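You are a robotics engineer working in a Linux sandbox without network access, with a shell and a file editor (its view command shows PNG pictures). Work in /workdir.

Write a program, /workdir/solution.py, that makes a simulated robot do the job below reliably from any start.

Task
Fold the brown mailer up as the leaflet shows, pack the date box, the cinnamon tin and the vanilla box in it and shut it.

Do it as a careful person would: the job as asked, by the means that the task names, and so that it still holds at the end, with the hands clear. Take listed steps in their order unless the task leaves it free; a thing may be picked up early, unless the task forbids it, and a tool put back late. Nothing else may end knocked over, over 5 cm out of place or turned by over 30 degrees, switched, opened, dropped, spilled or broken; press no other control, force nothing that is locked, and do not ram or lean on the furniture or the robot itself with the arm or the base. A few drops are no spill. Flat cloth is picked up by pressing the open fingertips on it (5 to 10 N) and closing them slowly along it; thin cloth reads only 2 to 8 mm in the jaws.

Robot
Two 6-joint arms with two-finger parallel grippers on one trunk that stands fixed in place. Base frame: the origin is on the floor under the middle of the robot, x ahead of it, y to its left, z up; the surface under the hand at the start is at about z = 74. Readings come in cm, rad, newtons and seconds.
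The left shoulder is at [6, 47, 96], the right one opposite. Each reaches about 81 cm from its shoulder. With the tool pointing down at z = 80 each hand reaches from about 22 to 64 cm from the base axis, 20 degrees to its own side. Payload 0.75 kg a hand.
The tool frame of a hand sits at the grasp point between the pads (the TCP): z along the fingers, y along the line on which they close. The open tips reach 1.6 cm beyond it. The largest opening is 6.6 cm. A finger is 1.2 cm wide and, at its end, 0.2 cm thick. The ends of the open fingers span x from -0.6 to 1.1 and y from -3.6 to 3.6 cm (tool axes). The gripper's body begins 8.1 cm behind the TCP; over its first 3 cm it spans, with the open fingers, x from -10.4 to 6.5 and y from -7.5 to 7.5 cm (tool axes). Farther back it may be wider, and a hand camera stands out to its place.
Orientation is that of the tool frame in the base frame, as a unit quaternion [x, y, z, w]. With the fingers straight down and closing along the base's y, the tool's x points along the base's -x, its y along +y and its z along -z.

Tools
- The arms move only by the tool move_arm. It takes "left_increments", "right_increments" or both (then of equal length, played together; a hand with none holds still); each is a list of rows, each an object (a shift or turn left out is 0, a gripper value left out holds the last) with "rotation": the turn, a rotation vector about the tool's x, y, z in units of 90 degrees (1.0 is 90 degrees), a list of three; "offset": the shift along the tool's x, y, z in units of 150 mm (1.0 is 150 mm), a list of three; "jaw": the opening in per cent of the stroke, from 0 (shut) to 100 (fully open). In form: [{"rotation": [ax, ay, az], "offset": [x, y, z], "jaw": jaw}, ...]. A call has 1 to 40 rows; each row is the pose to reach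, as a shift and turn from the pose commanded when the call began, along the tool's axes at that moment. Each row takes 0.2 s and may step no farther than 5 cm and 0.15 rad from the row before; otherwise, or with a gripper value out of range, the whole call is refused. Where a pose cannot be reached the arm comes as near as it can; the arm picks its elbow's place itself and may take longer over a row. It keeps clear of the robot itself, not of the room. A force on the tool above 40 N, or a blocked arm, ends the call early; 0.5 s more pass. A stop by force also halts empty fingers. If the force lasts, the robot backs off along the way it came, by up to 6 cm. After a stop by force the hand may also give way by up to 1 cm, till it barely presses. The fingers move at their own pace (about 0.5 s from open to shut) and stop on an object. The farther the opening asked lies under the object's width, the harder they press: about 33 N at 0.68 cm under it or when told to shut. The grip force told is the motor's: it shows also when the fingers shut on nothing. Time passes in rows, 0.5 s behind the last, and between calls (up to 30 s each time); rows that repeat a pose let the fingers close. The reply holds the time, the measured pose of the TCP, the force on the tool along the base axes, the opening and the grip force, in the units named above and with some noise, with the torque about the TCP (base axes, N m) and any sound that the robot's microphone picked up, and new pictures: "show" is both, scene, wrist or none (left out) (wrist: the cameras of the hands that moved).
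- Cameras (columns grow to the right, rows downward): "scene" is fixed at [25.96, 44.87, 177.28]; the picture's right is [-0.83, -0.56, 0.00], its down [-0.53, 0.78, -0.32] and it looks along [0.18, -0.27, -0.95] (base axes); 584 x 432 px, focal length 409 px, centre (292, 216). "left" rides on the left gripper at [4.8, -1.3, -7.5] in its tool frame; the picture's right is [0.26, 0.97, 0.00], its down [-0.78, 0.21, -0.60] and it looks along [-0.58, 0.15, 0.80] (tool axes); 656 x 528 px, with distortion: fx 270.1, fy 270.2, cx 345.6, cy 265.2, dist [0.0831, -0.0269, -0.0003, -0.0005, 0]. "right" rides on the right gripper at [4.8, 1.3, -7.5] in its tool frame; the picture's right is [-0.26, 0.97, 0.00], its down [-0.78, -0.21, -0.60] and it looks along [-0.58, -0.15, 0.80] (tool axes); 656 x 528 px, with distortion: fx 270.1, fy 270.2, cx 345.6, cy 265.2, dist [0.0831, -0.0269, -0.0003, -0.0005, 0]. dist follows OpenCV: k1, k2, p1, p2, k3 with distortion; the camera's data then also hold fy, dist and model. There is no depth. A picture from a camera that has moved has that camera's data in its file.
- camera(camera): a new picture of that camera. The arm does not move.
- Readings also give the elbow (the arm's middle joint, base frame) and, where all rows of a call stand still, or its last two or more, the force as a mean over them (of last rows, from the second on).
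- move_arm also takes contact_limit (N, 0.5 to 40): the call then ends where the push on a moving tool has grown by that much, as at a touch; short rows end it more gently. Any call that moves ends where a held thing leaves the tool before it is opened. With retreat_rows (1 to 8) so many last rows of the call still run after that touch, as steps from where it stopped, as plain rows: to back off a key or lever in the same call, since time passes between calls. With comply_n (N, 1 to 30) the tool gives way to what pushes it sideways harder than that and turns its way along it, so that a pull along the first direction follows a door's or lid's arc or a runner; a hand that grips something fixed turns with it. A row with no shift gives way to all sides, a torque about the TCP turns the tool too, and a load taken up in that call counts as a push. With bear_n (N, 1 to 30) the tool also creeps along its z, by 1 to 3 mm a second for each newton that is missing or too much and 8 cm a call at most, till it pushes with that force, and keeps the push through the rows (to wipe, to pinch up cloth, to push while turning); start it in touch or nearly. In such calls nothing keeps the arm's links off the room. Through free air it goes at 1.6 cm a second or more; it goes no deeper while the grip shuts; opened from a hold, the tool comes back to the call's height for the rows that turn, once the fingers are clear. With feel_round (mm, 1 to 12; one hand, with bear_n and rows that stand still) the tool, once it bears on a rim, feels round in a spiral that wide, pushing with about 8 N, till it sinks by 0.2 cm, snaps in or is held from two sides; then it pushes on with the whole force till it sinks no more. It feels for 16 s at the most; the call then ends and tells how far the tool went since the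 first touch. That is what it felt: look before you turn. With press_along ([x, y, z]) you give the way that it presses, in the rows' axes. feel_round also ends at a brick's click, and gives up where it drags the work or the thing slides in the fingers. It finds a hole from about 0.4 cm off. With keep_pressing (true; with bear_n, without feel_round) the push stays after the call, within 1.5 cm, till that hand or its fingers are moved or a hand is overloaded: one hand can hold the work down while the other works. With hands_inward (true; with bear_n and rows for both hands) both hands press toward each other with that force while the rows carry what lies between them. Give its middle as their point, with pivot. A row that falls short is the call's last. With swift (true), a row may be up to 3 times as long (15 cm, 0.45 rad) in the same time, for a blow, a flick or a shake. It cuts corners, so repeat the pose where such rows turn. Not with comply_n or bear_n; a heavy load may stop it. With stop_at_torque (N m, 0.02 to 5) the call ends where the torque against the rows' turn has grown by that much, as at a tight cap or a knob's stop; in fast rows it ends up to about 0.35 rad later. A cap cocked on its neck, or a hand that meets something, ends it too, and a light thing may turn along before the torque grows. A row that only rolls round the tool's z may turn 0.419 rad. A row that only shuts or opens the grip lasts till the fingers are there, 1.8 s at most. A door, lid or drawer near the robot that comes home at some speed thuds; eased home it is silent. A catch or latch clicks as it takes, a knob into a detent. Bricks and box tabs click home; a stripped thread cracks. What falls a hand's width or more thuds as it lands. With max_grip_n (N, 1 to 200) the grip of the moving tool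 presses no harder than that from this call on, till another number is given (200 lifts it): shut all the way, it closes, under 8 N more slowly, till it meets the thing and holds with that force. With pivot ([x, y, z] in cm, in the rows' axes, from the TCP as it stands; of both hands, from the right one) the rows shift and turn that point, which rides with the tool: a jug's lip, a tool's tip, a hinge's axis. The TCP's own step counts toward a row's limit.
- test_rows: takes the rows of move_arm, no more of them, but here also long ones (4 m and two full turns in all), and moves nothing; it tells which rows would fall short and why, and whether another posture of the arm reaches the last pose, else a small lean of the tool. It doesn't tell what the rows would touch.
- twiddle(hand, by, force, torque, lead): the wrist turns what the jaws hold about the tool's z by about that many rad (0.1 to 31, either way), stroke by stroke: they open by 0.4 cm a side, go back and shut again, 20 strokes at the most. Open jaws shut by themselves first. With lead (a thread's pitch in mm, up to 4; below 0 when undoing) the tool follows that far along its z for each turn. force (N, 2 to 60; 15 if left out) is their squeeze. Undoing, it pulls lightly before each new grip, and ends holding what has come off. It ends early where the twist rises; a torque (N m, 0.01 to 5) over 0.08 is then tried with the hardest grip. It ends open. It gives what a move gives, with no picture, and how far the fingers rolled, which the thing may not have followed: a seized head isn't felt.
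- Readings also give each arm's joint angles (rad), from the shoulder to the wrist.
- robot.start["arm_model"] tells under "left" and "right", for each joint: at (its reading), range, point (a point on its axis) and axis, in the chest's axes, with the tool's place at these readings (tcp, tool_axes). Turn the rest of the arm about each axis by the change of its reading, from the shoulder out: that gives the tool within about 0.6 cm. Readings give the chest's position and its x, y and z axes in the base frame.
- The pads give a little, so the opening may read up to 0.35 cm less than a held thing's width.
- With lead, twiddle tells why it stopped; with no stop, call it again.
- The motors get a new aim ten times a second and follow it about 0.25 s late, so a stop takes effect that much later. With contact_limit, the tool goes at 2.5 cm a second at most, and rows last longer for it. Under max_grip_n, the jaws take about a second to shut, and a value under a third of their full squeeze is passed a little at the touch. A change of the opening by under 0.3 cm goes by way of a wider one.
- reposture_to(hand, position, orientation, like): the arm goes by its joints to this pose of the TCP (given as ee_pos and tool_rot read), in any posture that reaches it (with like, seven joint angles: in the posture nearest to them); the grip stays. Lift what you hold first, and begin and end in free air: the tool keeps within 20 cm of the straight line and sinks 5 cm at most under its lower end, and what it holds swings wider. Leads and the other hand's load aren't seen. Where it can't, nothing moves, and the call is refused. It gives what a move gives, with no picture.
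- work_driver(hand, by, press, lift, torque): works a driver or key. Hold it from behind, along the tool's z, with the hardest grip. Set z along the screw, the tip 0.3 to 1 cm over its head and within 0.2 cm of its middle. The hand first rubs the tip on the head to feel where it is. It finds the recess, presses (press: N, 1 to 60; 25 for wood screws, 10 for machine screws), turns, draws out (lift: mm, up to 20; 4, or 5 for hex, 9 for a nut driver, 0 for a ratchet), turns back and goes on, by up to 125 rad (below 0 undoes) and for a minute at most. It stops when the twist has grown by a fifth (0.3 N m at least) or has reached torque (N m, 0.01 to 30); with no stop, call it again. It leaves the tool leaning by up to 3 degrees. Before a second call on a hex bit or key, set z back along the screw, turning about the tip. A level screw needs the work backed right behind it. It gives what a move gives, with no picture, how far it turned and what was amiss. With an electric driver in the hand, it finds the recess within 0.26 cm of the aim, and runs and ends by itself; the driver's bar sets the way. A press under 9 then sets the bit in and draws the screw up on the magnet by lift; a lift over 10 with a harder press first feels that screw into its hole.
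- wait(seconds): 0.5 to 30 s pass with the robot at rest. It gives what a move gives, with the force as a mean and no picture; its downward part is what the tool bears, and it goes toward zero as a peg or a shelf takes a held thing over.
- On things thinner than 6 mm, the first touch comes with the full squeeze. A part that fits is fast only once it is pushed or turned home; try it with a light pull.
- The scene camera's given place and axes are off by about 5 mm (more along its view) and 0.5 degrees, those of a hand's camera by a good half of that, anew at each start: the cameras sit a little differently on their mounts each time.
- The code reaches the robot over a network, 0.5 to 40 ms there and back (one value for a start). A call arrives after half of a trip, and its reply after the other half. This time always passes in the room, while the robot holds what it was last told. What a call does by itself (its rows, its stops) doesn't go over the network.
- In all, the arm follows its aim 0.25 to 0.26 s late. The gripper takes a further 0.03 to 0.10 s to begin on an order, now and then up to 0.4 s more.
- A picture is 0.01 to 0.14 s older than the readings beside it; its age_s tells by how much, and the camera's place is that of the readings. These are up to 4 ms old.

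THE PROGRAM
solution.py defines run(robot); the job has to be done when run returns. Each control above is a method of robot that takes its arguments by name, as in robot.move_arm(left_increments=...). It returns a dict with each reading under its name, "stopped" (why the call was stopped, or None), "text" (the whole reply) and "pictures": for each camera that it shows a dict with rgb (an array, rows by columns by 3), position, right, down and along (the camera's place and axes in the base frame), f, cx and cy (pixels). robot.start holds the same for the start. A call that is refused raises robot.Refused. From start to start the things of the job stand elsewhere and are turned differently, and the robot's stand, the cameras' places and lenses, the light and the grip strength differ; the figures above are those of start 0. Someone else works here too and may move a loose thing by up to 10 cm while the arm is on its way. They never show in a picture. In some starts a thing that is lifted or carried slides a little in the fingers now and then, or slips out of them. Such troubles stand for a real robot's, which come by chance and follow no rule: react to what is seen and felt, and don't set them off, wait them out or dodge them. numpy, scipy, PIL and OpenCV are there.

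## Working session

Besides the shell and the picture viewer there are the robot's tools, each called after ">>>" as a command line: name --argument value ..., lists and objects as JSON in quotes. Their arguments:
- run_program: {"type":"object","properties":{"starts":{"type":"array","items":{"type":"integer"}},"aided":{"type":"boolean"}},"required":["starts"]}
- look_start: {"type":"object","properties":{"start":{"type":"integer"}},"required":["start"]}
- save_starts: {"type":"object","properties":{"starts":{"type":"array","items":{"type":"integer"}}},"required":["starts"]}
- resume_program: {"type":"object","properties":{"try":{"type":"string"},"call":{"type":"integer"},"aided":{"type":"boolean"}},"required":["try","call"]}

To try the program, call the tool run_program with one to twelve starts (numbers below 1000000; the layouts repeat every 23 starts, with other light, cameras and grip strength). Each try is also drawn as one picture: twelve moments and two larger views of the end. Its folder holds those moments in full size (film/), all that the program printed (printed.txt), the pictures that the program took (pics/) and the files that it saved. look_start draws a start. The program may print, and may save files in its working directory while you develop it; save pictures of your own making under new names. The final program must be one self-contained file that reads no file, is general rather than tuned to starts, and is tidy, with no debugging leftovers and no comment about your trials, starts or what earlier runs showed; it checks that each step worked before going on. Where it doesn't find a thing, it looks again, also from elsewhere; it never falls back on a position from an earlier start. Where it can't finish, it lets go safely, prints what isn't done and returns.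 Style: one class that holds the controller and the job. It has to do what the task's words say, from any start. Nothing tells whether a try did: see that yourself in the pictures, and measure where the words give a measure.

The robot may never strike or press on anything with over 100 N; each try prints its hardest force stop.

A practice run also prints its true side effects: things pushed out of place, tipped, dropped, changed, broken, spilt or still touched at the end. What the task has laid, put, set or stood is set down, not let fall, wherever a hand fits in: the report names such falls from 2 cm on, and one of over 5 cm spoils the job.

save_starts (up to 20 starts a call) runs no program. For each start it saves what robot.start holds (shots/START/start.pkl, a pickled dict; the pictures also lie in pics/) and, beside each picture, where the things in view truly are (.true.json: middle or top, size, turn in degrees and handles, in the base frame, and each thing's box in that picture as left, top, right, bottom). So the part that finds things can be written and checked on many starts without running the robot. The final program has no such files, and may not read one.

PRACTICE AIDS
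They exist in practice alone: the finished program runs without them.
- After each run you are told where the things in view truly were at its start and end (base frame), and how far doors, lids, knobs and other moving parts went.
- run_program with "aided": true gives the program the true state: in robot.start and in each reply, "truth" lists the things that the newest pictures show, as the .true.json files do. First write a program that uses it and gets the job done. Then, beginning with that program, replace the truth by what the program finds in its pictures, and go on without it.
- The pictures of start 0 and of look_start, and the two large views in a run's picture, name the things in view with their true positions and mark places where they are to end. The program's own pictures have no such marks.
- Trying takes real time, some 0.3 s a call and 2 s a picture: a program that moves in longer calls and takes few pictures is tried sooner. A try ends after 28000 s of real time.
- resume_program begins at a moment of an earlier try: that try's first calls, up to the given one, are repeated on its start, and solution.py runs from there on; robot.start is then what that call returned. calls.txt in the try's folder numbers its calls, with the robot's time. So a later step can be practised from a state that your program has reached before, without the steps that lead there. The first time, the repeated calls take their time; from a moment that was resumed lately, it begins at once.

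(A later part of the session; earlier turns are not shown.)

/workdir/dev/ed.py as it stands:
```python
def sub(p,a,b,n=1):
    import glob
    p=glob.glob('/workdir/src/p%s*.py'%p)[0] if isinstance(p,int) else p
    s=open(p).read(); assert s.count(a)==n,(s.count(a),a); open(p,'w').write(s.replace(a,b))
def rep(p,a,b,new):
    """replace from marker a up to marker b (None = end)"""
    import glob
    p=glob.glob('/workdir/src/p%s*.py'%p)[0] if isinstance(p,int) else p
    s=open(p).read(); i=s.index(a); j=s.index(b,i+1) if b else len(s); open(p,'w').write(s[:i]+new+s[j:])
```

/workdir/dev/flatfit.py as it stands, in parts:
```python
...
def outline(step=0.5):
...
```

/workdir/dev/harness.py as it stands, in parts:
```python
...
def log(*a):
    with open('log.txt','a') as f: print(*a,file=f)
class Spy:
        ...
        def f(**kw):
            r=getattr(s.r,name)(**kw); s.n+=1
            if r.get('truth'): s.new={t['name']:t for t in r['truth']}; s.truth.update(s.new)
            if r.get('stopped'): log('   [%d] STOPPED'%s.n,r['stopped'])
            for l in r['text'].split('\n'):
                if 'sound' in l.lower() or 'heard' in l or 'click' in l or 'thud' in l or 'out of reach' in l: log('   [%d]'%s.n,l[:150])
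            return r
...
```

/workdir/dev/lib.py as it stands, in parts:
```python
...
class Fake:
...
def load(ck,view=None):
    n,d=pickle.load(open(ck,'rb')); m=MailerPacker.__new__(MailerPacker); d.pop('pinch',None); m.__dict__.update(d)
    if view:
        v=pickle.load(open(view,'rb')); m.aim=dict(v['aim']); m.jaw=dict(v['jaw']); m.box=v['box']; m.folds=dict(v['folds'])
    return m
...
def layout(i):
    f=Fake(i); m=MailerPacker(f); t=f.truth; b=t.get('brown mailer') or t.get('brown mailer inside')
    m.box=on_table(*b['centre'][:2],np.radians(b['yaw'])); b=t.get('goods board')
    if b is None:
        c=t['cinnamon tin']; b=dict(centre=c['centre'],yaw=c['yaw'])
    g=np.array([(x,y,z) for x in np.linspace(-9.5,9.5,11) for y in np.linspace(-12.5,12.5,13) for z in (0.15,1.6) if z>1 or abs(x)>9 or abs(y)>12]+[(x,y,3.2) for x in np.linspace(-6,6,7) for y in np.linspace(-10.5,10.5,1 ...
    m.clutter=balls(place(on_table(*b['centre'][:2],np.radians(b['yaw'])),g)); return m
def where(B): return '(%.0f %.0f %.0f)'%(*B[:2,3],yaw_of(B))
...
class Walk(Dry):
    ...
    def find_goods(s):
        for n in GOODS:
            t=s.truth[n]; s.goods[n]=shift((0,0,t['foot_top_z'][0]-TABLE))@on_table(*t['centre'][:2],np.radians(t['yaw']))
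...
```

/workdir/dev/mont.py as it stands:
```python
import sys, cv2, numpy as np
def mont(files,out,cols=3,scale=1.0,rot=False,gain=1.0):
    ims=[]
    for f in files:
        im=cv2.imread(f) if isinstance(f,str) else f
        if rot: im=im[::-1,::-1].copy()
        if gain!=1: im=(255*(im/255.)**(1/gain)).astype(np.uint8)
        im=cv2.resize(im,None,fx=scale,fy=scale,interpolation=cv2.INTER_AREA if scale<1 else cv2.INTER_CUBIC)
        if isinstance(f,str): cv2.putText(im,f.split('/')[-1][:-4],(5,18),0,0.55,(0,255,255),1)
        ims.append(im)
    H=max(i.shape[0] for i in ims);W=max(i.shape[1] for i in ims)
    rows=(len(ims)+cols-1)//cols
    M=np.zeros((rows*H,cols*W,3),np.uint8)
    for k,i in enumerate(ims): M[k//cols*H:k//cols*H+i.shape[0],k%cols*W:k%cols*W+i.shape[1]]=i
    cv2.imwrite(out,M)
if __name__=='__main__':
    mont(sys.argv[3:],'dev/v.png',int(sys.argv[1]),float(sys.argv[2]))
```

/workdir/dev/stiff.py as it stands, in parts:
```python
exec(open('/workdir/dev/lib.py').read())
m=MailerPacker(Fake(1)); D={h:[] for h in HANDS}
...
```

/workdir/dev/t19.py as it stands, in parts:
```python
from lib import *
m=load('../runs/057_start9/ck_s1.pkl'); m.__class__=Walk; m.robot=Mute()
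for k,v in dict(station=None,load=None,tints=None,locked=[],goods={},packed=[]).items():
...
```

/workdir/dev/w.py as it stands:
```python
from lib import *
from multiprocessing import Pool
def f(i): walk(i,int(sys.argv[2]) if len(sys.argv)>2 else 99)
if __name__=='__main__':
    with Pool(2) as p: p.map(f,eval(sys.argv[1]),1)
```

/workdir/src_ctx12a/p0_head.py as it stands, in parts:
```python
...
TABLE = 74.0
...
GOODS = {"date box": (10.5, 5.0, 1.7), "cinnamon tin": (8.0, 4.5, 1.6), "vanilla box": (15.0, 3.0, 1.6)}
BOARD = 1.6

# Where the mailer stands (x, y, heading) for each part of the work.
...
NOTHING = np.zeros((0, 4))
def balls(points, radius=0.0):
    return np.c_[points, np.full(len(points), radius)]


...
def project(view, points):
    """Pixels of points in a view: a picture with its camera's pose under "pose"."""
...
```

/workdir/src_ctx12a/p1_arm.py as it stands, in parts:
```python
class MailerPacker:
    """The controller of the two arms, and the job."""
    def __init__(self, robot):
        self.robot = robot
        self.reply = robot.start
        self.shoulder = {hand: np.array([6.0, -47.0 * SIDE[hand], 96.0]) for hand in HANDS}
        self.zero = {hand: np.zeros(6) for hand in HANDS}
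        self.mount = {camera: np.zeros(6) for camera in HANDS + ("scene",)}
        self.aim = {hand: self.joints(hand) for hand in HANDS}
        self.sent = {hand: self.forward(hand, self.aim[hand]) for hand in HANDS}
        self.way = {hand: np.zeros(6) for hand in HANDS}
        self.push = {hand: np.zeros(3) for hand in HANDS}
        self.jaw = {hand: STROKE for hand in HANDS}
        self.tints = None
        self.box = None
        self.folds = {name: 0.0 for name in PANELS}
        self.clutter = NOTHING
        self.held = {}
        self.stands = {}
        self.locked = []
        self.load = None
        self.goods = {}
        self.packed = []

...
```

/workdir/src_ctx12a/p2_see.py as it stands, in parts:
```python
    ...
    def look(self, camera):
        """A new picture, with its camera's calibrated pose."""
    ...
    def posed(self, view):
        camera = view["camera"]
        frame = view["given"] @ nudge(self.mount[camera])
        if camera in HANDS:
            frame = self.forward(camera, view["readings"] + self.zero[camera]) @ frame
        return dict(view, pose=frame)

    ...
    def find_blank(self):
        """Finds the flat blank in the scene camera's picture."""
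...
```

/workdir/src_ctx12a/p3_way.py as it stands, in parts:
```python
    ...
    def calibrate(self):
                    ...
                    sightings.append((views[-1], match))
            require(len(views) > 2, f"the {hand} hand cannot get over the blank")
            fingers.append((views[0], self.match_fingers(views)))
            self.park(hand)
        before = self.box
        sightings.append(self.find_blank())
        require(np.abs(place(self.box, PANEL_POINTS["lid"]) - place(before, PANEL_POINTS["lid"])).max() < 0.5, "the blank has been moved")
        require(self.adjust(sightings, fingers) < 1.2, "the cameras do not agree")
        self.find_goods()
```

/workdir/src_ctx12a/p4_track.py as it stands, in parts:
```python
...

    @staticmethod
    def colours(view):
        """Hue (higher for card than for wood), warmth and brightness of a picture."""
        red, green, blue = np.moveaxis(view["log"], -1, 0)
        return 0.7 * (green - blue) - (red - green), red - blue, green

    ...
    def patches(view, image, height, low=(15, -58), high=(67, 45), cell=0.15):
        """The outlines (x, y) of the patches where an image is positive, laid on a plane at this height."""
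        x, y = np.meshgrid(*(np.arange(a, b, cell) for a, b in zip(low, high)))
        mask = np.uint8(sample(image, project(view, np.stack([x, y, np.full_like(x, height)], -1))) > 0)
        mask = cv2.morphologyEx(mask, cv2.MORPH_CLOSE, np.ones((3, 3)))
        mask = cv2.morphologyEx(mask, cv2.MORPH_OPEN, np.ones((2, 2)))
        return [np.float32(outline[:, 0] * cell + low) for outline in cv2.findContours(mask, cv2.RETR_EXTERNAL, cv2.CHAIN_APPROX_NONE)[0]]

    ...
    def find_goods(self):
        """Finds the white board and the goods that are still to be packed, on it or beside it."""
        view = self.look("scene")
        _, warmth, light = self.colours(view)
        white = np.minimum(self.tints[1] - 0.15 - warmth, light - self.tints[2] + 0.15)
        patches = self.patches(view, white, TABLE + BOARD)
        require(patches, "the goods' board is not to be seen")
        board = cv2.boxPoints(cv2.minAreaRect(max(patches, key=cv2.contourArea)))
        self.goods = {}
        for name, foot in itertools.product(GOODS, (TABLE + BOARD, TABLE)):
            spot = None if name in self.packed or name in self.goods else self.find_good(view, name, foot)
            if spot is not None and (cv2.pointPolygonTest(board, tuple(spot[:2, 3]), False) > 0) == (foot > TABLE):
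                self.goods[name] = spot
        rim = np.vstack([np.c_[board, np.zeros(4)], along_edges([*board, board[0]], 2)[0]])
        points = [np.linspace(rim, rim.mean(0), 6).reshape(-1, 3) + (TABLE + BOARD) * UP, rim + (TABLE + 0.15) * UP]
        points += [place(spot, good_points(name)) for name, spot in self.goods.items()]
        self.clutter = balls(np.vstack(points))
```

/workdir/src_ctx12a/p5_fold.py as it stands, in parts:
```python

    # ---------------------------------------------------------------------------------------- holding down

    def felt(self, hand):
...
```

```bash
cd /workdir; for r in 061_start5 061_start0 061_start3; do echo == $r; grep -v "^==" runs/$r/log.txt | cut -c1-170 | sed -n 1,34p; done
```

```text
== 061_start5
   [56] _reached (36.0 28.3 -67) moved [0.  0.1 0. ] [0. 0. 0.] 
   [60] touch_down (36.0 28.2 -67) moved [0.1 0.  0. ] [0. 0. 0.] 
   [68] scoop_ear (36.0 28.3 -67) moved [0. 0. 0.] [0. 0. 0.] 
   [87] ploughed 23 l tip [-13.2  11.6   5.7] err [ 0.1  0.1 -0.2] F [-0.  -0.9 -1.7] w 6.58
   [88] scoop_ear (36.1 28.1 -67) moved [0.2 0.  0. ] [0. 0. 0.]   ERR [ 0.  -0.1 -0.1] [0. 0. 0.] Lbackear 16 not 23
   [101] crease_back (41.3 28.9 -103) moved [-1.   0.1  0.1] [-1.  0.  3.] back=89
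   [110] creased 170 l tip [-10.7   1.9   2.9] err [-0.1  0.4  0.7] F [ 1.3  0.8 31. ] w 0.36
   [116] crease_back (41.8 28.5 -102) moved [0.2 0.6 0.6] [ 1. -3.  1.] back=93
   [124] crease_back (36.9 26.5 -94) moved [0.4 0.9 0. ] [0. 0. 4.] back=93 Lbackear=-12 Rbackear=-41
   [129] begin (36.9 26.5 -94) moved [0. 0. 0.] [0. 0. 0.] 
   [132] rock_back (36.7 26.3 -94) moved [ 0.2 -0.1  0.1] [0. 0. 0.] 
   [134] rock_back (37.6 25.7 -90) moved [ 0.5  0.6 -2. ] [35. -9.  0.] back=36  ERR [-1.6 -0.4  1.8] [-13. -11.  -7.] back 20 not 36 Lbackear 5 not 33 Louter 7 not 0 Rba
!! [134] t=199 the left wall locked: the mailer's front does not rise (lock_side>raise_front>rock_back)
   [142] recover (38.3 24.3 -85) moved [ 1.1  1.3 -2.6] [13.  7.  6.] front=3 back=39 flap=3 Lfrontear=5 Lbackear=-3 Louter=5 Ltop=-3 Linner=-2 Lwing=5 Rfrontear=9 Rbacke
   [148] begin (38.3 24.3 -85) moved [0. 0. 0.] [0. 0. 0.] 
   [153] crease_back (42.6 28.2 -96) moved [-0.6  1.5  0.7] [ 3.  2. 10.] back=86  ERR [-0.1  0.  -0.2] [0. 0. 0.] Lbackear -10 not 0 Rbackear -11 not -3
   [163] creased 176 l tip [-10.8   3.2   2.5] err [-0.3  0.5  0.9] F [-1.6 -1.7 30.5] w 0.31
   [169] crease_back (41.7 28.7 -102) moved [-0.4 -0.9  0.6] [ 2. -2. -6.] back=89  ERR [-0.2  0.  -0.2] [2. 2. 0.] Lbackear -5 not -10
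   [177] crease_back (37.5 26.1 -91) moved [0.7 1.6 0. ] [0. 0. 7.] back=89 Lbackear=-14 Rbackear=-39
   [182] begin (37.5 26.1 -91) moved [0. 0. 0.] [0. 0. 0.] 
   [185] rock_back (37.2 26.0 -90) moved [ 0.1 -0.3  0.3] [-2.  0.  1.]   ERR [ 0.1 -0.2  0.2] [-2.  0.  0.] 
   [187] rock_back (37.6 26.2 -90) moved [0.6 1.7 0.1] [1. 0. 8.]   ERR [ 0.   0.  -0.1] [1. 1. 0.] Lbackear -23 not -15
   [189] rock_back (37.1 26.3 -92) moved [0.5 1.2 0.1] [-1.  0.  6.]   ERR [0. 0. 0.] [-1.  0.  0.] Lbackear -29 not -23
   [191] rock_back (37.5 25.5 -89) moved [ 0.8  1.3 -3.3] [37. -3.  2.] back=31  ERR [-1.1 -0.2  0.5] [-10.  -5.  -4.] back 17 not 31 Lbackear 7 not 33 Louter 8 not 0 Rba
!! [191] t=323 the left wall locked: the mailer's front does not rise (lock_side>raise_front>rock_back)
   [199] recover (37.9 24.6 -86) moved [ 0.9  0.5 -1.2] [10.  1.  3.] front=4 back=36 flap=6 Lfrontear=-2 Lbackear=-3 Louter=0 Ltop=-1 Linner=2 Lwing=8 Rfrontear=-1 Rback
   [205] begin (37.9 24.6 -85) moved [0. 0. 0.] [0. 0. 0.] 
   [210] crease_back (42.5 27.1 -96) moved [0.4 1.7 0.5] [ 3.  1. 10.] back=86  ERR [ 0.  -0.1 -0.5] [-1.  0.  0.] Lbackear -10 not 0
   [220] creased 176 l tip [-11.5   3.    3.1] err [-0.4  0.7  0.8] F [-0.1  2.  30.9] w 0.4
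   [226] crease_back (40.0 29.7 -112) moved [-2.3 -2.8  2.4] [  8.  -9. -15.] back=82  ERR [-1.  -0.3 -0.6] [10.  4.  1.] back 92 not 82 Lbackear 5 not -10 Ltop 6 not 0 R
   [234] crease_back (38.5 25.6 -92) moved [1.  2.7 0. ] [0. 0. 6.] back=85 Lbackear=-5 Rbackear=-27
   [239] begin (38.5 25.6 -92) moved [0. 0. 0.] [0. 0. 0.] 
   [242] rock_back (38.4 25.6 -92) moved [ 0.  -0.1  0.1] [-1.  0.  0.] 
   [244] rock_back (37.8 25.8 -88) moved [0.9 1.9 0.1] [ 0.  1. 10.]   ERR [0.  0.  0.1] [0. 0. 0.] Lbackear -14 not -5
== 061_start0
   [55] _reached (35.4 30.4 -90) moved [0.1 0.  0. ] [0. 0. 0.] 
   [59] touch_down (35.4 30.6 -90) moved [-0.2  0.   0. ] [0. 0. 0.] 
   [66] scoop_ear (35.4 30.6 -90) moved [-0.2  0.   0. ] [0. 0. 0.] 
   [87] ploughed 22 l tip [-13.3  11.7   6. ] err [0.  0.3 0.2] F [ 0.9 -1.3 -1. ] w 6.61
   [88] scoop_ear (35.4 30.4 -91) moved [0.2 0.  0. ] [0. 0. 0.]   ERR [-0.1  0.  -0.1] [0. 0. 0.] Lbackear 16 not 22
   [102] crease_back (41.4 31.9 -104) moved [-0.9  0.1  0.2] [ 0. -1.  2.] back=88
!! [103] t=128 the back wall up: the right hand cannot get to its work (crease_back>begin)
   [113] recover (38.7 31.5 -97) moved [ 1.  -2.5  0. ] [0. 0. 7.] front=-0 back=40 flap=-3 Lfrontear=-6 Lbackear=15 Louter=9 Ltop=-16 Linner=1 Lwing=-0 Rfrontear=12 Rbac
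   [119] begin (38.6 31.3 -97) moved [ 0.2 -0.1  0. ] [0. 0. 0.]   ERR [0. 0. 0.] [0. 0. 0.] Lbackear 11 not -2
!! [122] t=166 the back wall up: the left back ear is not in the left hand (crease_back>scoop_ear>grip)
   [131] recover (36.9 28.0 -94) moved [ 3.7 -1.4  0. ] [0. 0. 2.] front=-0 back=39 flap=-22 Lfrontear=3 Lbackear=12 Louter=-0 Ltop=-1 Linner=-0 Lwing=0 Rfrontear=3 Rback
   [137] begin (36.9 27.9 -94) moved [0.1 0.  0. ] [0. 0. 0.]   ERR [0. 0. 0.] [0. 0. 0.] flap -0 not -22 Lbackear 11 not 0
   [142] crease_back (39.1 31.4 -116) moved [ 0.1 -2.   0.2] [ -1.   0. -10.] back=93  ERR [0.  0.  0.1] [-1. -1.  0.] back 88 not 93 flap -0 not -22 Lbackear 9 not 0
   [153] creased 176 l tip [-12.3   2.1   4.7] err [-0.6  0.7  0.8] F [-3.7  3.5 30.7] w 0.38
   [159] crease_back (38.5 31.4 -120) moved [ 0.3 -0.5  1.4] [ 0. -8. -5.] back=94  ERR [ 0.1  0.  -0.6] [0. 0. 0.] flap 0 not -22 Rbackear -34 not -40
   [167] crease_back (35.0 31.6 -105) moved [-1.  -1.2  0. ] [ 0.  0. -7.] back=88 Lbackear=3 Rbackear=-42  ERR [0. 0. 0.] [0. 0. 0.] flap 0 not -22
   [172] begin (35.0 31.6 -105) moved [0. 0. 0.] [0. 0. 0.]   ERR [0. 0. 0.] [0. 0. 0.] flap 0 not -22
   [175] rock_back (34.8 31.6 -105) moved [ 0.  -0.2  0.1] [0. 0. 0.]   ERR [-0.1  0.   0.1] [0. 0. 0.] flap 0 not -22 Rbackear -34 not -42
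   [177] rock_back (34.9 31.6 -105) moved [-0.9 -1.3  0.2] [-1.  0. -7.]   ERR [-0.1  0.   0.1] [-1.  0.  0.] flap 0 not -22 Lbackear 9 not 3 Rbackear -34 not -42
   [179] rock_back (37.9 31.3 -104) moved [-0.5  0.2  1.3] [-2. -3. -2.] back=77  ERR [-0.2  0.   0.2] [ 0. -1. -1.] flap 0 not -22
!! [179] t=285 the left wall locked: the right hand cannot get to its work (lock_side>raise_front>pinch>begin)
   [187] recover (37.6 33.4 -111) moved [-2.3  3.3 -4. ] [49.  6. -5.] front=10 back=71 flap=2 Lfrontear=9 Lbackear=6 Louter=8 Ltop=-13 Linner=6 Lwing=0 Rfrontear=4 Rback
   [192] begin (37.6 33.3 -111) moved [0.1 0.1 0. ] [0. 0. 0.] 
   [195] rock_back (37.4 33.3 -110) moved [ 0.2 -0.1  0. ] [0. 0. 0.] 
   [197] rock_back (35.8 29.0 -99) moved [ 0.1 -0.2  0.1] [ 0. -1. -1.] 
   [199] rock_back (39.4 29.0 -100) moved [-0.6  0.3  1.9] [-12.   0.  -2.] back=62  ERR [-0.1  0.2 -0.8] [ 8.  0. -1.] back 72 not 62 Rbackear -6 not -15
   [212] raise_front (36.4 29.6 -99) moved [-0.2 -0.2  0. ] [0. 0. 1.] back=67 Lbackear=8 Rbackear=-10
   [214] raise_front (36.4 29.7 -99) moved [-0.1  0.   0. ] [0. 0. 0.] 
   [223] fold_ear (36.6 29.7 -100) moved [0.  0.2 0. ] [ 0.  0. -1.] back=74 Lbackear=93
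   [235] fold_ear (36.7 29.4 -101) moved [0.3 0.2 0. ] [ 0.  0. -1.] Lfrontear=93
   [237] raise_flap (36.5 29.1 -100) moved [ 0.3 -0.2 -0.1] [3. 1. 1.]   ERR [ 0.1  0.1 -0.6] [5. 0. 0.] front 77 not 83
   [248] raise_flap (36.9 28.9 -101) moved [0.4 0.3 0. ] [0. 0. 0.] Louter=42
   [264] rolled: clicks 0 l tip [-10.1  -1.    3.5] err [-0.  -0.  -0.1] F [-0.1  3.2  0.1] w 0.78
   [269] roll_side (36.9 29.1 -100) moved [-0.2 -0.1  0. ] [0. 0. 0.] back=82 Louter=48 Ltop=57 Linner=53  ERR [-0.1 -0.1 -0.1] [0. 0. 0.] Linner 72 not 53
== 061_start3
   [62] _reached (27.8 23.4 -86) moved [-0.1  0.   0. ] [0. 0. 0.] 
   [66] touch_down (27.8 23.3 -86) moved [0. 0. 0.] [0. 0. 0.] 
   [73] scoop_ear (27.8 23.4 -86) moved [-0.1  0.   0. ] [0. 0. 0.] 
   [92] ploughed 25 l tip [-13.4  11.2   5.6] err [ 0.   0.1 -0.2] F [ 0.4 -0.1 -1.9] w 6.61
   [93] scoop_ear (27.8 23.1 -86) moved [0.3 0.  0. ] [0. 0. 0.]   ERR [ 0.1  0.1 -0.1] [0. 0. 0.] Lbackear 17 not 25
   [107] crease_back (40.8 29.8 -108) moved [-1.6 -0.7  0.2] [ 1.  0. -2.] back=87
   [115] creased 170 l tip [-10.5   2.2   2.9] err [-0.   0.4  0.9] F [ 1.1 -1.4 30.4] w 0.35
   [121] crease_back (42.0 28.7 -101) moved [0.6 1.5 0.3] [ 0. -2.  7.] back=93  ERR [-0.1  0.1 -0.2] [0. 1. 0.] Lbackear -5 not 2
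   [129] crease_back (36.8 22.9 -96) moved [0.  0.8 0. ] [0. 0. 2.] back=94 Lbackear=-6 Rbackear=-41  ERR [0.  0.1 0. ] [1. 0. 0.] Lbackear -14 not -6
   [134] begin (36.8 22.9 -96) moved [0. 0. 0.] [0. 0. 0.]   ERR [0.  0.1 0. ] [0. 0. 0.] Lbackear -14 not -6
   [137] rock_back (36.8 22.9 -96) moved [0.  0.  0.2] [1. 0. 0.] 
   [139] rock_back (39.4 22.4 -93) moved [0.2 0.3 0.7] [ 0. -3.  0.] back=76
   [152] raise_front (37.5 22.4 -92) moved [0. 0. 0.] [0. 0. 1.] back=74 Lbackear=6 Rbackear=-17
   [154] raise_front (37.5 22.4 -92) moved [0. 0. 0.] [0. 0. 0.] 
   [158] STOPPED stopped in row 6 (left hand): the force on the tool passed its limit at 48 N (the readings are from after the stop); the commanded pose is now the measur
!! [158] t=238 the left wall locked: stopped in row 6 (left hand): the force on the tool passed its limit at 48 N (the readings (lock_side>fold_ear)
   [162] recover (37.6 22.4 -93) moved [0.  0.1 0. ] [ 0.  0. -1.] front=91 back=75 flap=0 Lfrontear=2 Lbackear=4 Louter=-9 Ltop=42 Linner=-9 Lwing=3 Rfrontear=-2 Rbackea
   [175] fold_ear (38.0 22.0 -95) moved [0.4 0.5 0. ] [ 0.  0. -1.] back=84 Lbackear=84  ERR [ 0.4  0.  -0.3] [ 0. -1.  0.] 
   [187] fold_ear (37.9 22.1 -93) moved [-0.1 -0.2  0. ] [0. 0. 1.] Lfrontear=93  ERR [ 0.3 -0.1 -0.1] [0. 0. 0.] 
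   [189] raise_flap (37.9 23.1 -94) moved [-1.  -0.5  1.7] [-14.   2.   0.]   ERR [ 0.   0.5 -0.8] [2. 0. 0.] front 62 not 83
   [200] raise_flap (38.4 21.5 -95) moved [0.5 0.6 0. ] [ 0.  0. -2.] Louter=-6  ERR [ 0.3 -0.1  0. ] [0. 0. 0.] 
!! [200] t=346 the left wall locked: the left flap is not raised (lock_side>raise_flap)
   [204] recover (38.4 21.5 -95) moved [0. 0. 0.] [0. 0. 0.] front=91 back=82 flap=0 Lfrontear=94 Lbackear=83 Louter=-6 Ltop=42 Linner=0 Lwing=6 Rfrontear=0 Rbackear=-19 
   [207] raise_flap (38.1 23.2 -95) moved [-1.7 -0.9  1.7] [-15.   2.   1.]   ERR [-0.1  0.5 -0.9] [ 2. -1. -1.] front 61 not 83 Rbackear -14 not -19
   [218] raise_flap (38.5 21.7 -95) moved [-0.2  0.1  0. ] [0. 0. 0.] Louter=-9
!! [218] t=392 the left wall locked: the left flap is not raised (lock_side>raise_flap)
   [226] recover (40.4 21.8 -90) moved [-0.3  1.9  0. ] [0. 0. 5.] front=53 back=81 flap=-1 Lfrontear=95 Lbackear=87 Louter=-4 Ltop=15 Linner=-4 Lwing=7 Rfrontear=-1 Rbac
   [232] touch_down (40.4 21.9 -91) moved [0. 0. 0.] [0. 0. 0.] 
   [244] fetch (38.4 22.4 -101) moved [0.2 2.4 0. ] [ 0.  0. -3.]   ERR [0.  0.1 0. ] [0. 0. 0.] Louter 0 not -9 Ltop 1 not 15 Lwing 8 not 0
   [249] touch_down (38.4 22.3 -101) moved [0.1 0.  0. ] [0. 0. 0.]   ERR [0.1 0.1 0. ] [0. 0. 0.] Louter 0 not -9 Ltop 1 not 15 Lwing 8 not 0
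   [259] fetch (36.9 22.8 -96) moved [0.1 0.9 0. ] [0. 0. 2.]   ERR [0.1 0.1 0. ] [0. 0. 0.] Louter 0 not -9 Ltop 0 not 15 Lwing 8 not 0
   [265] touch_down (36.9 23.0 -97) moved [-0.2  0.   0. ] [0. 0. 0.] 
   [277] fetch (36.6 23.3 -98) moved [-0.4  0.5  0. ] [0. 0. 0.]   ERR [0.  0.1 0. ] [0. 0. 0.] Louter 0 not -9 Ltop 0 not 15 Lwing 8 not 0
   [283] touch_down (36.6 23.3 -98) moved [0. 0. 0.] [0. 0. 0.] 
```

```bash
cd /workdir/dev; cat > e.py <<'EOF'
from ed import *
sub(0,'BOARD = 1.6\n','BOARD, BASKET = 1.6, 6.5\n')
sub(1,'        self.clutter = NOTHING\n','        self.fixtures = self.clutter = NOTHING\n')
sub(1,'        self.held = {}\n','        self.worked = set()\n        self.held = {}\n')
sub(4,'''        self.clutter = balls(np.vstack(points))
''','''        self.clutter = np.vstack([balls(np.vstack(points)), self.fixtures])

    def find_fixtures(self, view):
        """Finds the pale things that stand beyond the blank and to its left, such as a basket and the leaflet."""
        _, warmth, light = self.colours(view)
        pale = np.minimum(self.tints[1] - 0.2 - warmth, light - self.tints[2] + 0.6)
        outlines = self.patches(view, pale, TABLE + BASKET, (44, 20), (76, 70), 0.3)
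        rims = [outline[::7] for outline in outlines if cv2.contourArea(outline) > 12]
        self.fixtures = np.array([(*spot, TABLE + BASKET - depth, 2.0) for rim in rims for spot in rim
                                  for depth in (0, 3, 6)]).reshape(-1, 4)
''')
sub(3,'''        self.find_goods()
''','''        self.find_fixtures(self.posed(sightings[-1][0]))
        self.find_goods()
''')
EOF
python3 e.py; cat > t2.py <<'EOF'
from lib import *
ims=[]
for r in sorted(glob.glob('/workdir/runs/059_*')+glob.glob('/workdir/runs/061_*')):
    if not os.path.exists(r+'/ck_s1.pkl'): continue
    n=pickle.load(open(r+'/ck_s1.pkl','rb'))[0]; m=load(r+'/ck_s1.pkl')
    fs=[f for f in sorted(glob.glob(r+'/v*.pkl')) if int(f[-7:-4])<=n]
    v=pickle.load(open(fs[-1],'rb'))['view']; v['log']=np.log(cv2.GaussianBlur(v["rgb"].astype(np.float32), (0, 0), 0.7) + 4)
    m.find_fixtures(v)
    x,y=np.meshgrid(np.arange(90,30,-0.25),np.arange(80,0,-0.25),indexing='ij')
    px=project(v,np.stack([x,y,np.full_like(x,80.5)],-1)).astype(np.float32)
    im=cv2.remap(v['rgb'],px[...,0],px[...,1],cv2.INTER_LINEAR)
    for p in m.fixtures[::3]: cv2.circle(im,(int((80-p[1])*4),int((90-p[0])*4)),2,(255,0,255),-1)
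    cv2.putText(im,r[-9:]+' %d'%len(m.fixtures),(4,230),0,0.6,(255,255,0),2); ims.append(im)
ims+=[ims[0]*0]*(-len(ims)%5)
cv2.imwrite('v.png',np.vstack([np.hstack(ims[k:k+5]) for k in range(0,len(ims),5)])[...,::-1])
EOF
OMP_NUM_THREADS=1 python3 t2.py
```

```text
(no output)
```

View /workdir/dev/v.png

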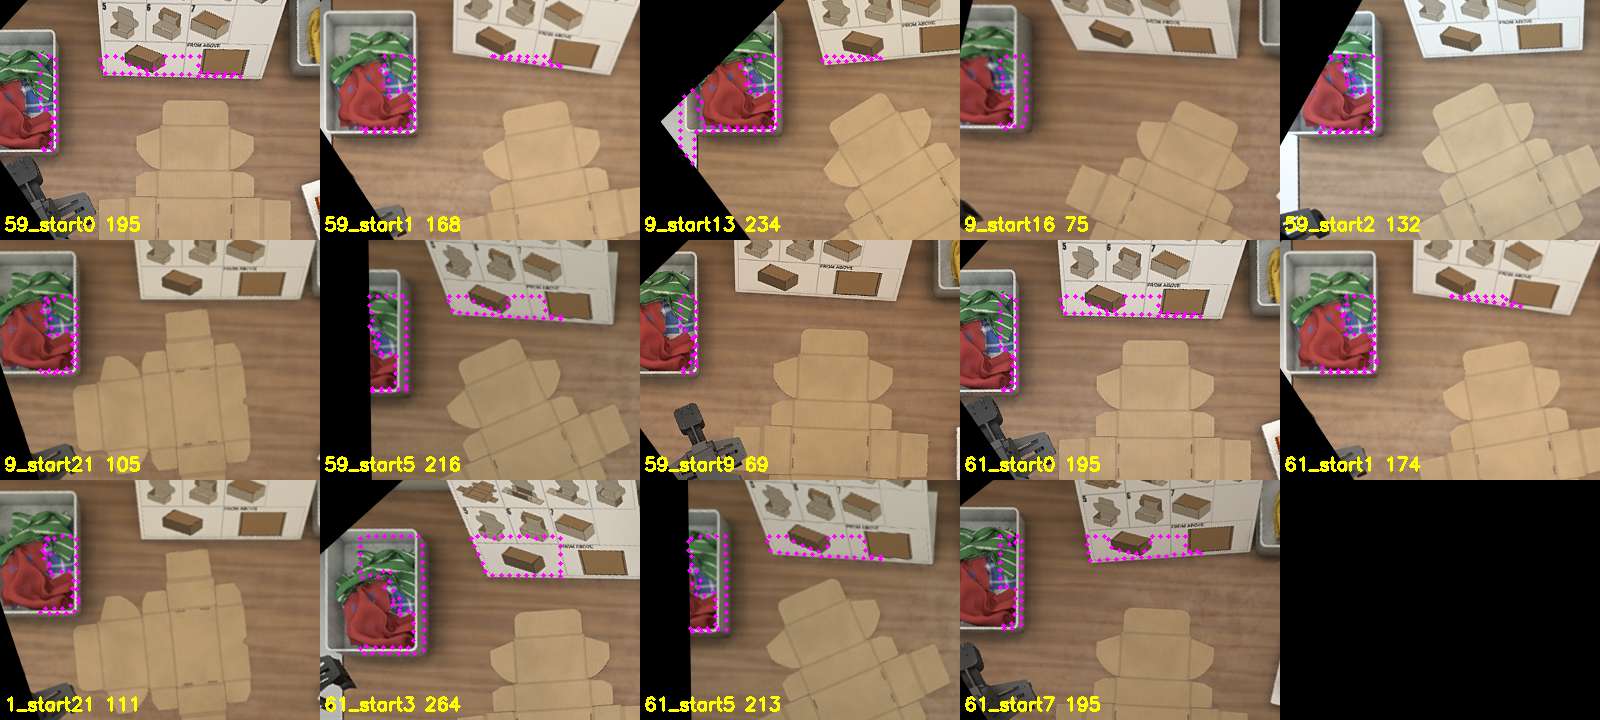

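```bash
cd /workdir/dev; cat > mkfix.py <<'EOF'
from lib import *
F={}
for i in range(23):
    f=Fake(i); m=MailerPacker(f); m.find_blank(); m.find_fixtures(m.look('scene')); p=m.fixtures
    p=p[~((p[:,0]<58)&(p[:,1]<42))]; F[i]=p; b=p[p[:,1]>48]; l=p[p[:,1]<42]
    k=np.argmin(b[:,0]+b[:,1]) if len(b) else 0
    print(i,len(p),b[k,:2] if len(b) else '', l[:,0].min() if len(l) else '',end=' | ')
pickle.dump(F,open('fix.pkl','wb'))
EOF
OMP_NUM_THREADS=1 python3 mkfix.py; python3 - <<'EOF'
import sys; sys.path.insert(0,'/workdir/dev')
from ed import *
sub('/workdir/dev/lib.py',"np.radians(b['yaw'])),g)); return m","np.radians(b['yaw'])),g)); m.fixtures=pickle.load(open('/workdir/dev/fix.pkl','rb'))[i]; m.clutter=np.vstack([m.clutter,m.fixtures]); return m")
EOF
echo; time OMP_NUM_THREADS=1 python3 w.py "range(23)"
```

```text
0 201 [53.  65.9] 70.69999694824219 | 1 120 [58.4 54.8]  | 2 120 [57.8 55.7]  | 3 273 [46.7 55.1] 65.5999984741211 | 4 243 [53.9 49.4] 59.0 | 5 222 [44.3 65.6] 70.4000015258789 | 6 102 [59.3 57.2]  | 7 189 [54.8 65.3] 70.69999694824219 | 8 207 [59. 50.]  | 9 75 [59.  65.3] 58.099998474121094 | 10 102 [58.1 61.4]  | 11 339 [44.  49.7] 59.599998474121094 | 12 177 [56.6 57.8] 74.30000305175781 | 13 186 [59.9 48.2]  | 14 189 [57.8 56.6] 73.4000015258789 | 15 216 [52.4 61.7] 71.0 | 16 69 [58.4 65. ]  | 17 114 [58.7 56.6]  | 18 258 [44.  48.5] 58.400001525878906 | 19 87 [62.9 60.5]  | 20 192 [53.9 65.3] 73.0999984741211 | 21 111 [58.4 60.5]  | 22 117 [59.  54.8]  | 
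 0 (35 30 -91) | (36 29 -98) 1s | (36 29 -98) 1s | (35 18 64) 2s | 4 0s | 5 1s | (33 12 -5) 1s | 7 1s | 8 0s | 9 1s
 1 (35 20 -80) | (36 23 -98) 1s | (36 23 -98) 2s | (35 18 64) 1s | 4 0s | 5 1s | (33 11 -5) 1s | 7 0s | 8 0s | 9 1s
 3 (28 23 -86) FAIL the back wall up: RuntimeError('the blank has no clear way') at crease_back:1456>scoop_ear:1424>fetch:1373>plan_lifting:1419>creasing_states:1414>require:88
 4 (31 14 -74) FAIL the back wall up: RuntimeError('the blank has no clear way') at crease_back:1456>scoop_ear:1424>fetch:1373>plan_lifting:1419>creasing_states:1414>require:88
 2 (40 23 -66) | (36 23 -98) 1s | (36 23 -98) 3s | (35 18 64) 2s | 4 0s | 5 1s | (33 11 -5) 1s | 7 1s | 8 0s | 9 1s
 5 (36 29 -66) | (36 27 -98) 1s | (36 27 -98) 6s | (35 18 64) 2s | 4 0s | 5 1s | (33 11 -5) 1s | 7 0s | 8 1s | 9 1s
 6 (40 24 -69) | (36 23 -98) 1s | (36 23 -98) 2s | (35 18 64) 2s | 4 1s | 5 1s | (33 11 -5) 1s | 7 0s | 8 1s | 9 1s
 8 (32 18 -90) FAIL the back wall up: RuntimeError('the mailer has no clear way') at crease_back:1459>carry:1362>require:88
 7 (27 32 -93) | (36 29 -98) 2s | (36 29 -98) 1s | (35 18 64) 1s | 4 0s | 5 1s | (33 11 -5) 1s | 7 0s | 8 0s | 9 1s
 9 (38 32 -92) | (36 28 -98) 1s | (36 28 -98) 1s FAIL the right wall locked: RuntimeError('the mailer has no clear way') at lock_side:1609>bring_to:1404>carry:1362>require:88
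11 (32 25 -60) FAIL the back wall up: RuntimeError('the blank has no clear way') at crease_back:1456>scoop_ear:1424>fetch:1373>plan_lifting:1419>creasing_states:1414>require:88
10 (44 27 -57) | (36 23 -98) 5s | (36 23 -98) 2s | (35 18 64) 2s | 4 1s | 5 1s | (33 11 -5) 1s | 7 0s | 8 1s | 9 1s
12 (34 25 -87) | (36 24 -98) 1s | (36 24 -98) 5s | (35 18 64) 2s | 4 1s | 5 1s | (33 11 -5) 1s | 7 1s | 8 1s | 9 2s
13 (38 11 -59) | (36 23 -98) 1s | (36 23 -98) 2s | (35 18 64) 2s | 4 1s | 5 1s | (33 11 -5) 1s | 7 1s | 8 1s | 9 1s
14 (34 20 -79) | (36 23 -98) 2s | (36 23 -98) 3s | (35 18 64) 2s | 4 0s | 5 1s | (33 11 -5) 1s | 7 1s | 8 0s | 9 1s
15 (44 28 -32) | (36 24 -98) 7s | (36 24 -98) 1s | (35 18 64) 2s | 4 1s | 5 1s | (33 11 -5) 2s | 7 1s | 8 0s | 9 1s
16 (34 32 -114) | (36 28 -98) 2s | (36 28 -98) 2s | (35 18 64) 2s | 4 0s | 5 1s | (33 12 -5) 1s | 7 1s | 8 0s | 9 2s
18 (34 29 -57) FAIL the back wall up: RuntimeError('the blank has no clear way') at crease_back:1456>scoop_ear:1424>fetch:1373>plan_lifting:1419>creasing_states:1414>require:88
17 (38 22 -66) | (36 23 -98) 1s | (36 23 -98) 2s | (35 18 64) 2s | 4 0s | 5 1s | (33 11 -5) 2s | 7 2s | 8 0s | 9 2s
19 (38 29 -90) | (36 27 -98) 2s | (36 27 -98) 2s | (35 18 64) 2s | 4 1s | 5 1s | (33 11 -5) 1s | 7 1s | 8 1s | 9 1s
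21 (50 31 6) FAIL the back wall up: RuntimeError('the blank has no clear way') at crease_back:1456>scoop_ear:1424>fetch:1373>plan_lifting:1419>creasing_states:1414>require:88
20 (41 30 -54) | (36 23 -98) 4s | (36 23 -98) 2s | (35 18 64) 1s | 4 0s | 5 1s | (33 11 -5) 1s | 7 1s | 8 0s | 9 1s
22 (33 22 -86) | (36 23 -98) 1s | (36 23 -98) 2s | (35 18 64) 2s | 4 0s | 5 1s | (33 11 -5) 1s | 7 1s | 8 0s | 9 1s
real	1m34.174s
user	3m4.141s
sys	0m0.391s
```

```bash
cd /workdir/dev; cat > t2.py <<'EOF'
from lib import *
ims=[]; F=pickle.load(open('fix.pkl','rb'))
for i in (3,4,8,9,11,18,21,13,5,22):
    f=Fake(i); m=MailerPacker(f); v=m.look('scene')
    x,y=np.meshgrid(np.arange(85,15,-0.25),np.arange(75,0,-0.25),indexing='ij')
    px=project(v,np.stack([x,y,np.full_like(x,80.5)],-1)).astype(np.float32)
    im=cv2.remap(v['rgb'],px[...,0],px[...,1],cv2.INTER_LINEAR)
    for p in F[i][::3]: cv2.circle(im,(int((75-p[1])*4),int((85-p[0])*4)),2,(255,0,255),-1)
    cv2.putText(im,str(i),(4,270),0,0.6,(255,255,0),2); ims.append(im)
cv2.imwrite('v.png',np.vstack([np.hstack(ims[k:k+5]) for k in range(0,len(ims),5)])[...,::-1])
EOF
OMP_NUM_THREADS=1 python3 t2.py
```

```text
(no output)
```

View /workdir/dev/v.png

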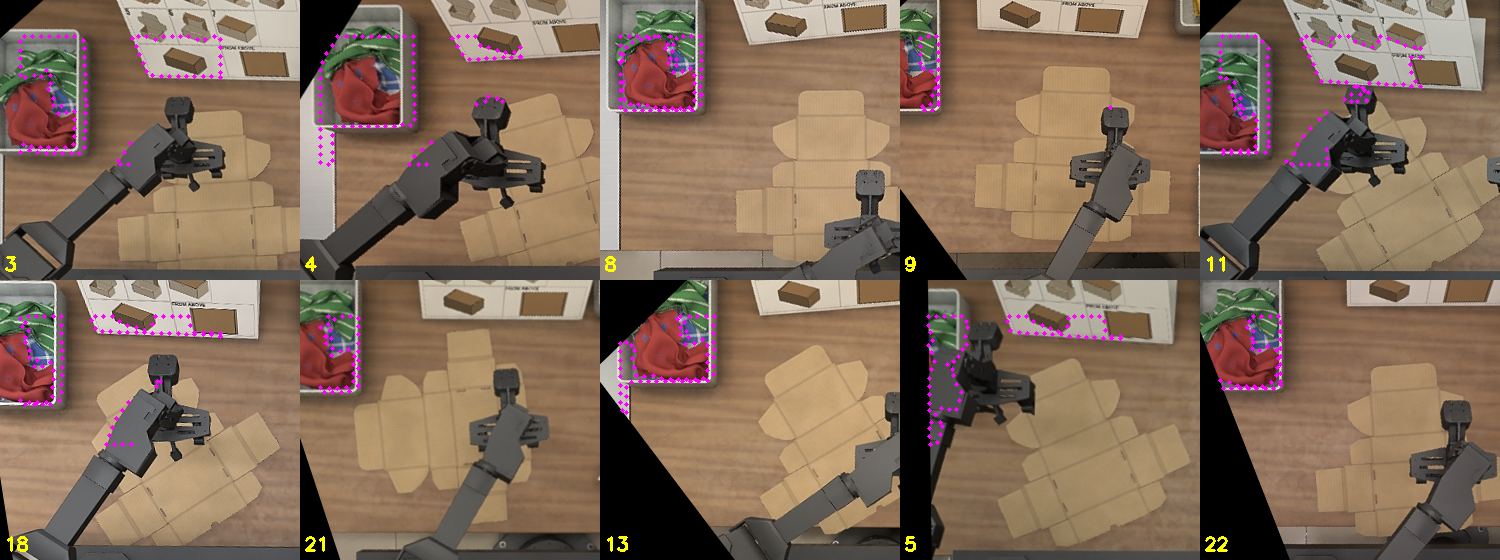

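```bash
cd /workdir/dev; cat > e.py <<'EOF'
from ed import *
rep(4,'    def find_fixtures(self, view):','\n    # ---------------------------------------------------------------------------------------- holding down' if False else None,'''    def find_fixtures(self, view):
        """Finds the white things that stand beyond the blank and to its left, such as a basket and the leaflet."""
        outlines = self.patches(view, self.whiteness(view), TABLE + BASKET, (44, 20), (76, 68), 0.3)
        rims = [outline[::7] for outline in outlines if cv2.arcLength(outline, True) > 25]
        self.fixtures = np.array([(*spot, TABLE + BASKET - depth, 2.0) for rim in rims for spot in rim
                                  for depth in (0, 3, 6)]).reshape(-1, 4)
''')
sub(4,'''        _, warmth, light = self.colours(view)
        white = np.minimum(self.tints[1] - 0.15 - warmth, light - self.tints[2] + 0.15)
        patches = self.patches(view, white, TABLE + BOARD)
''','''        patches = self.patches(view, self.whiteness(view), TABLE + BOARD)
''')
sub(4,'''    @staticmethod
    def good_colour(view, name):''','''    def whiteness(self, view):
        """An image that is positive where a view is white."""
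        _, warmth, light = self.colours(view)
        return np.minimum(self.tints[1] - 0.15 - warmth, light - self.tints[2] + 0.15)

    @staticmethod
    def good_colour(view, name):''')
EOF
tail -n 14 ../src/p4_track.py; python3 e.py; sed -i 's/p=p\[~((p\[:,0\]<58)&(p\[:,1\]<42))\]; //' mkfix.py; OMP_NUM_THREADS=1 python3 mkfix.py; sed -i 's/for i in (3,4,8,9,11,18,21,13,5,22)/for i in (3,4,8,9,11,18,21,13,5,22,16,19,10,12,15)/' t2.py; OMP_NUM_THREADS=1 python3 t2.py
```

```text
                self.goods[name] = spot
        rim = np.vstack([np.c_[board, np.zeros(4)], along_edges([*board, board[0]], 2)[0]])
        points = [np.linspace(rim, rim.mean(0), 6).reshape(-1, 3) + (TABLE + BOARD) * UP, rim + (TABLE + 0.15) * UP]
        points += [place(spot, good_points(name)) for name, spot in self.goods.items()]
        self.clutter = np.vstack([balls(np.vstack(points)), self.fixtures])

    def find_fixtures(self, view):
        """Finds the pale things that stand beyond the blank and to its left, such as a basket and the leaflet."""
        _, warmth, light = self.colours(view)
        pale = np.minimum(self.tints[1] - 0.2 - warmth, light - self.tints[2] + 0.6)
        outlines = self.patches(view, pale, TABLE + BASKET, (44, 20), (76, 70), 0.3)
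        rims = [outline[::7] for outline in outlines if cv2.contourArea(outline) > 12]
        self.fixtures = np.array([(*spot, TABLE + BASKET - depth, 2.0) for rim in rims for spot in rim
                                  for depth in (0, 3, 6)]).reshape(-1, 4)
0 192 [53.3 65.9] 70.69999694824219 | 1 138 [59.3 54.8] 74.30000305175781 | 2 114 [58.4 55.4]  | 3 264 [48.8 55.7] 65.9000015258789 | 4 279 [53.6 50.6] 70.0999984741211 | 5 96  70.4000015258789 | 6 72 [59.9 57.2]  | 7 171 [71.6 48.2] 70.69999694824219 | 8 177 [59.  50.9] 74.30000305175781 | 9 60 [58.4 65.6]  | 10 78 [59.3 60.8]  | 11 261 [47.6 60.8] 63.5 | 12 165 [58.1 56.9] 74.5999984741211 | 13 126 [60.8 48.2]  | 14 168 [58.4 56.9] 73.4000015258789 | 15 198 [53.6 60.8] 71.0 | 16 51 [59.3 67.4]  | 17 114 [59.3 57.2]  | 18 210 [55.1 61.4] 71.30000305175781 | 19 75 [64.1 60.2]  | 20 174 [53.9 67.7] 73.0999984741211 | 21 153 [58.1 61.1] 75.80000305175781 | 22 99 [58.7 55.1]  | 
```

View /workdir/dev/v.png

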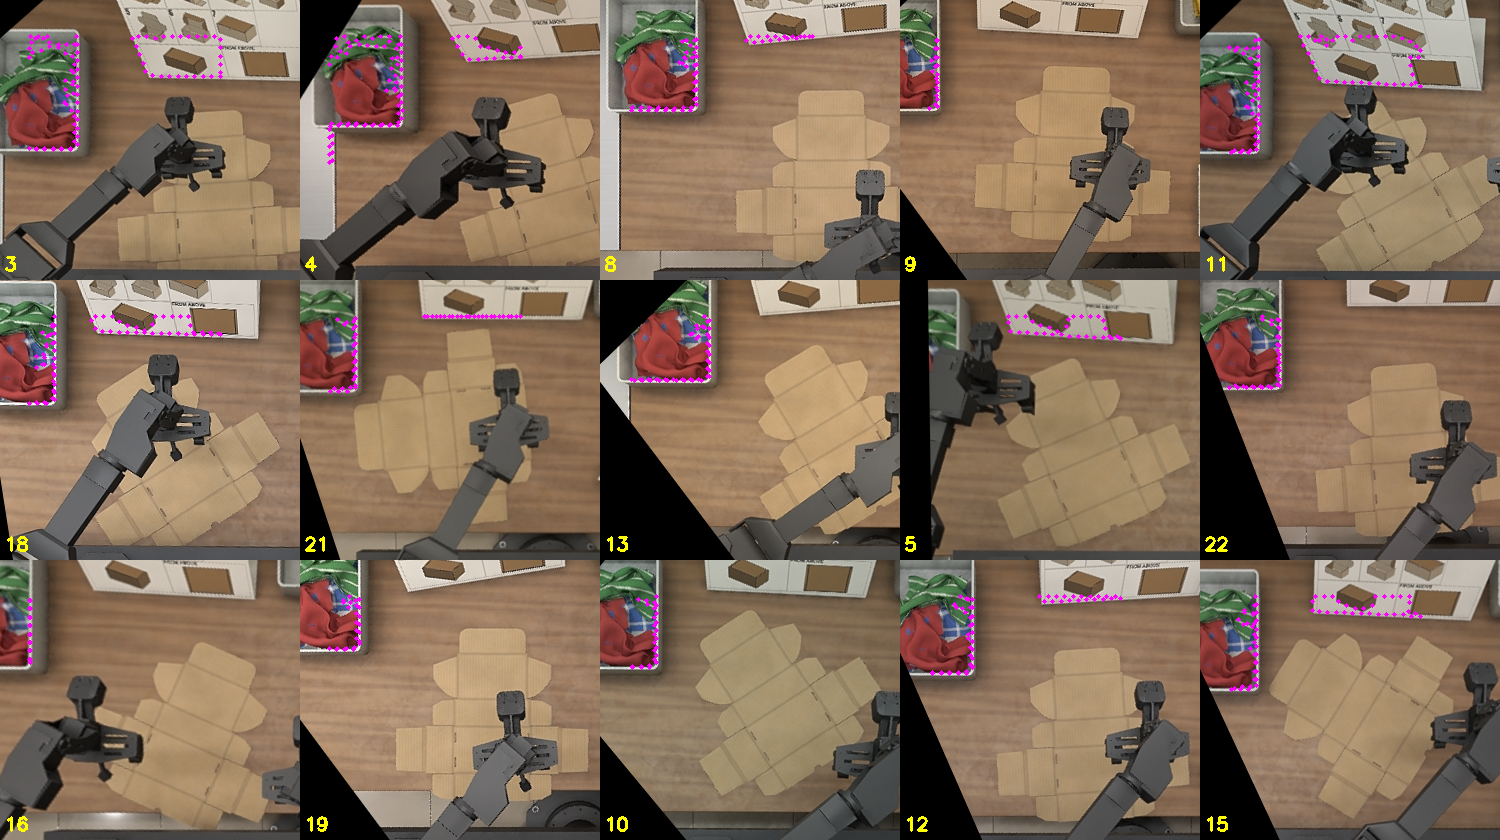

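```bash
cd /workdir/dev; time OMP_NUM_THREADS=1 python3 w.py "range(23)" | grep -v "| 9 " 
```

```text
 4 (31 14 -74) FAIL the back wall up: RuntimeError('the blank has no clear way') at crease_back:1457>scoop_ear:1425>fetch:1374>plan_lifting:1420>creasing_states:1415>require:88
 8 (32 18 -90) FAIL the back wall up: RuntimeError('the mailer has no clear way') at crease_back:1460>carry:1363>require:88
11 (32 25 -60) | (36 24 -98) 1s | (36 24 -98) 14s FAIL the right wall locked: RuntimeError('the mailer has no clear way') at lock_side:1610>bring_to:1405>carry:1363>require:88
real	1m39.465s
user	3m10.173s
sys	0m0.336s
```

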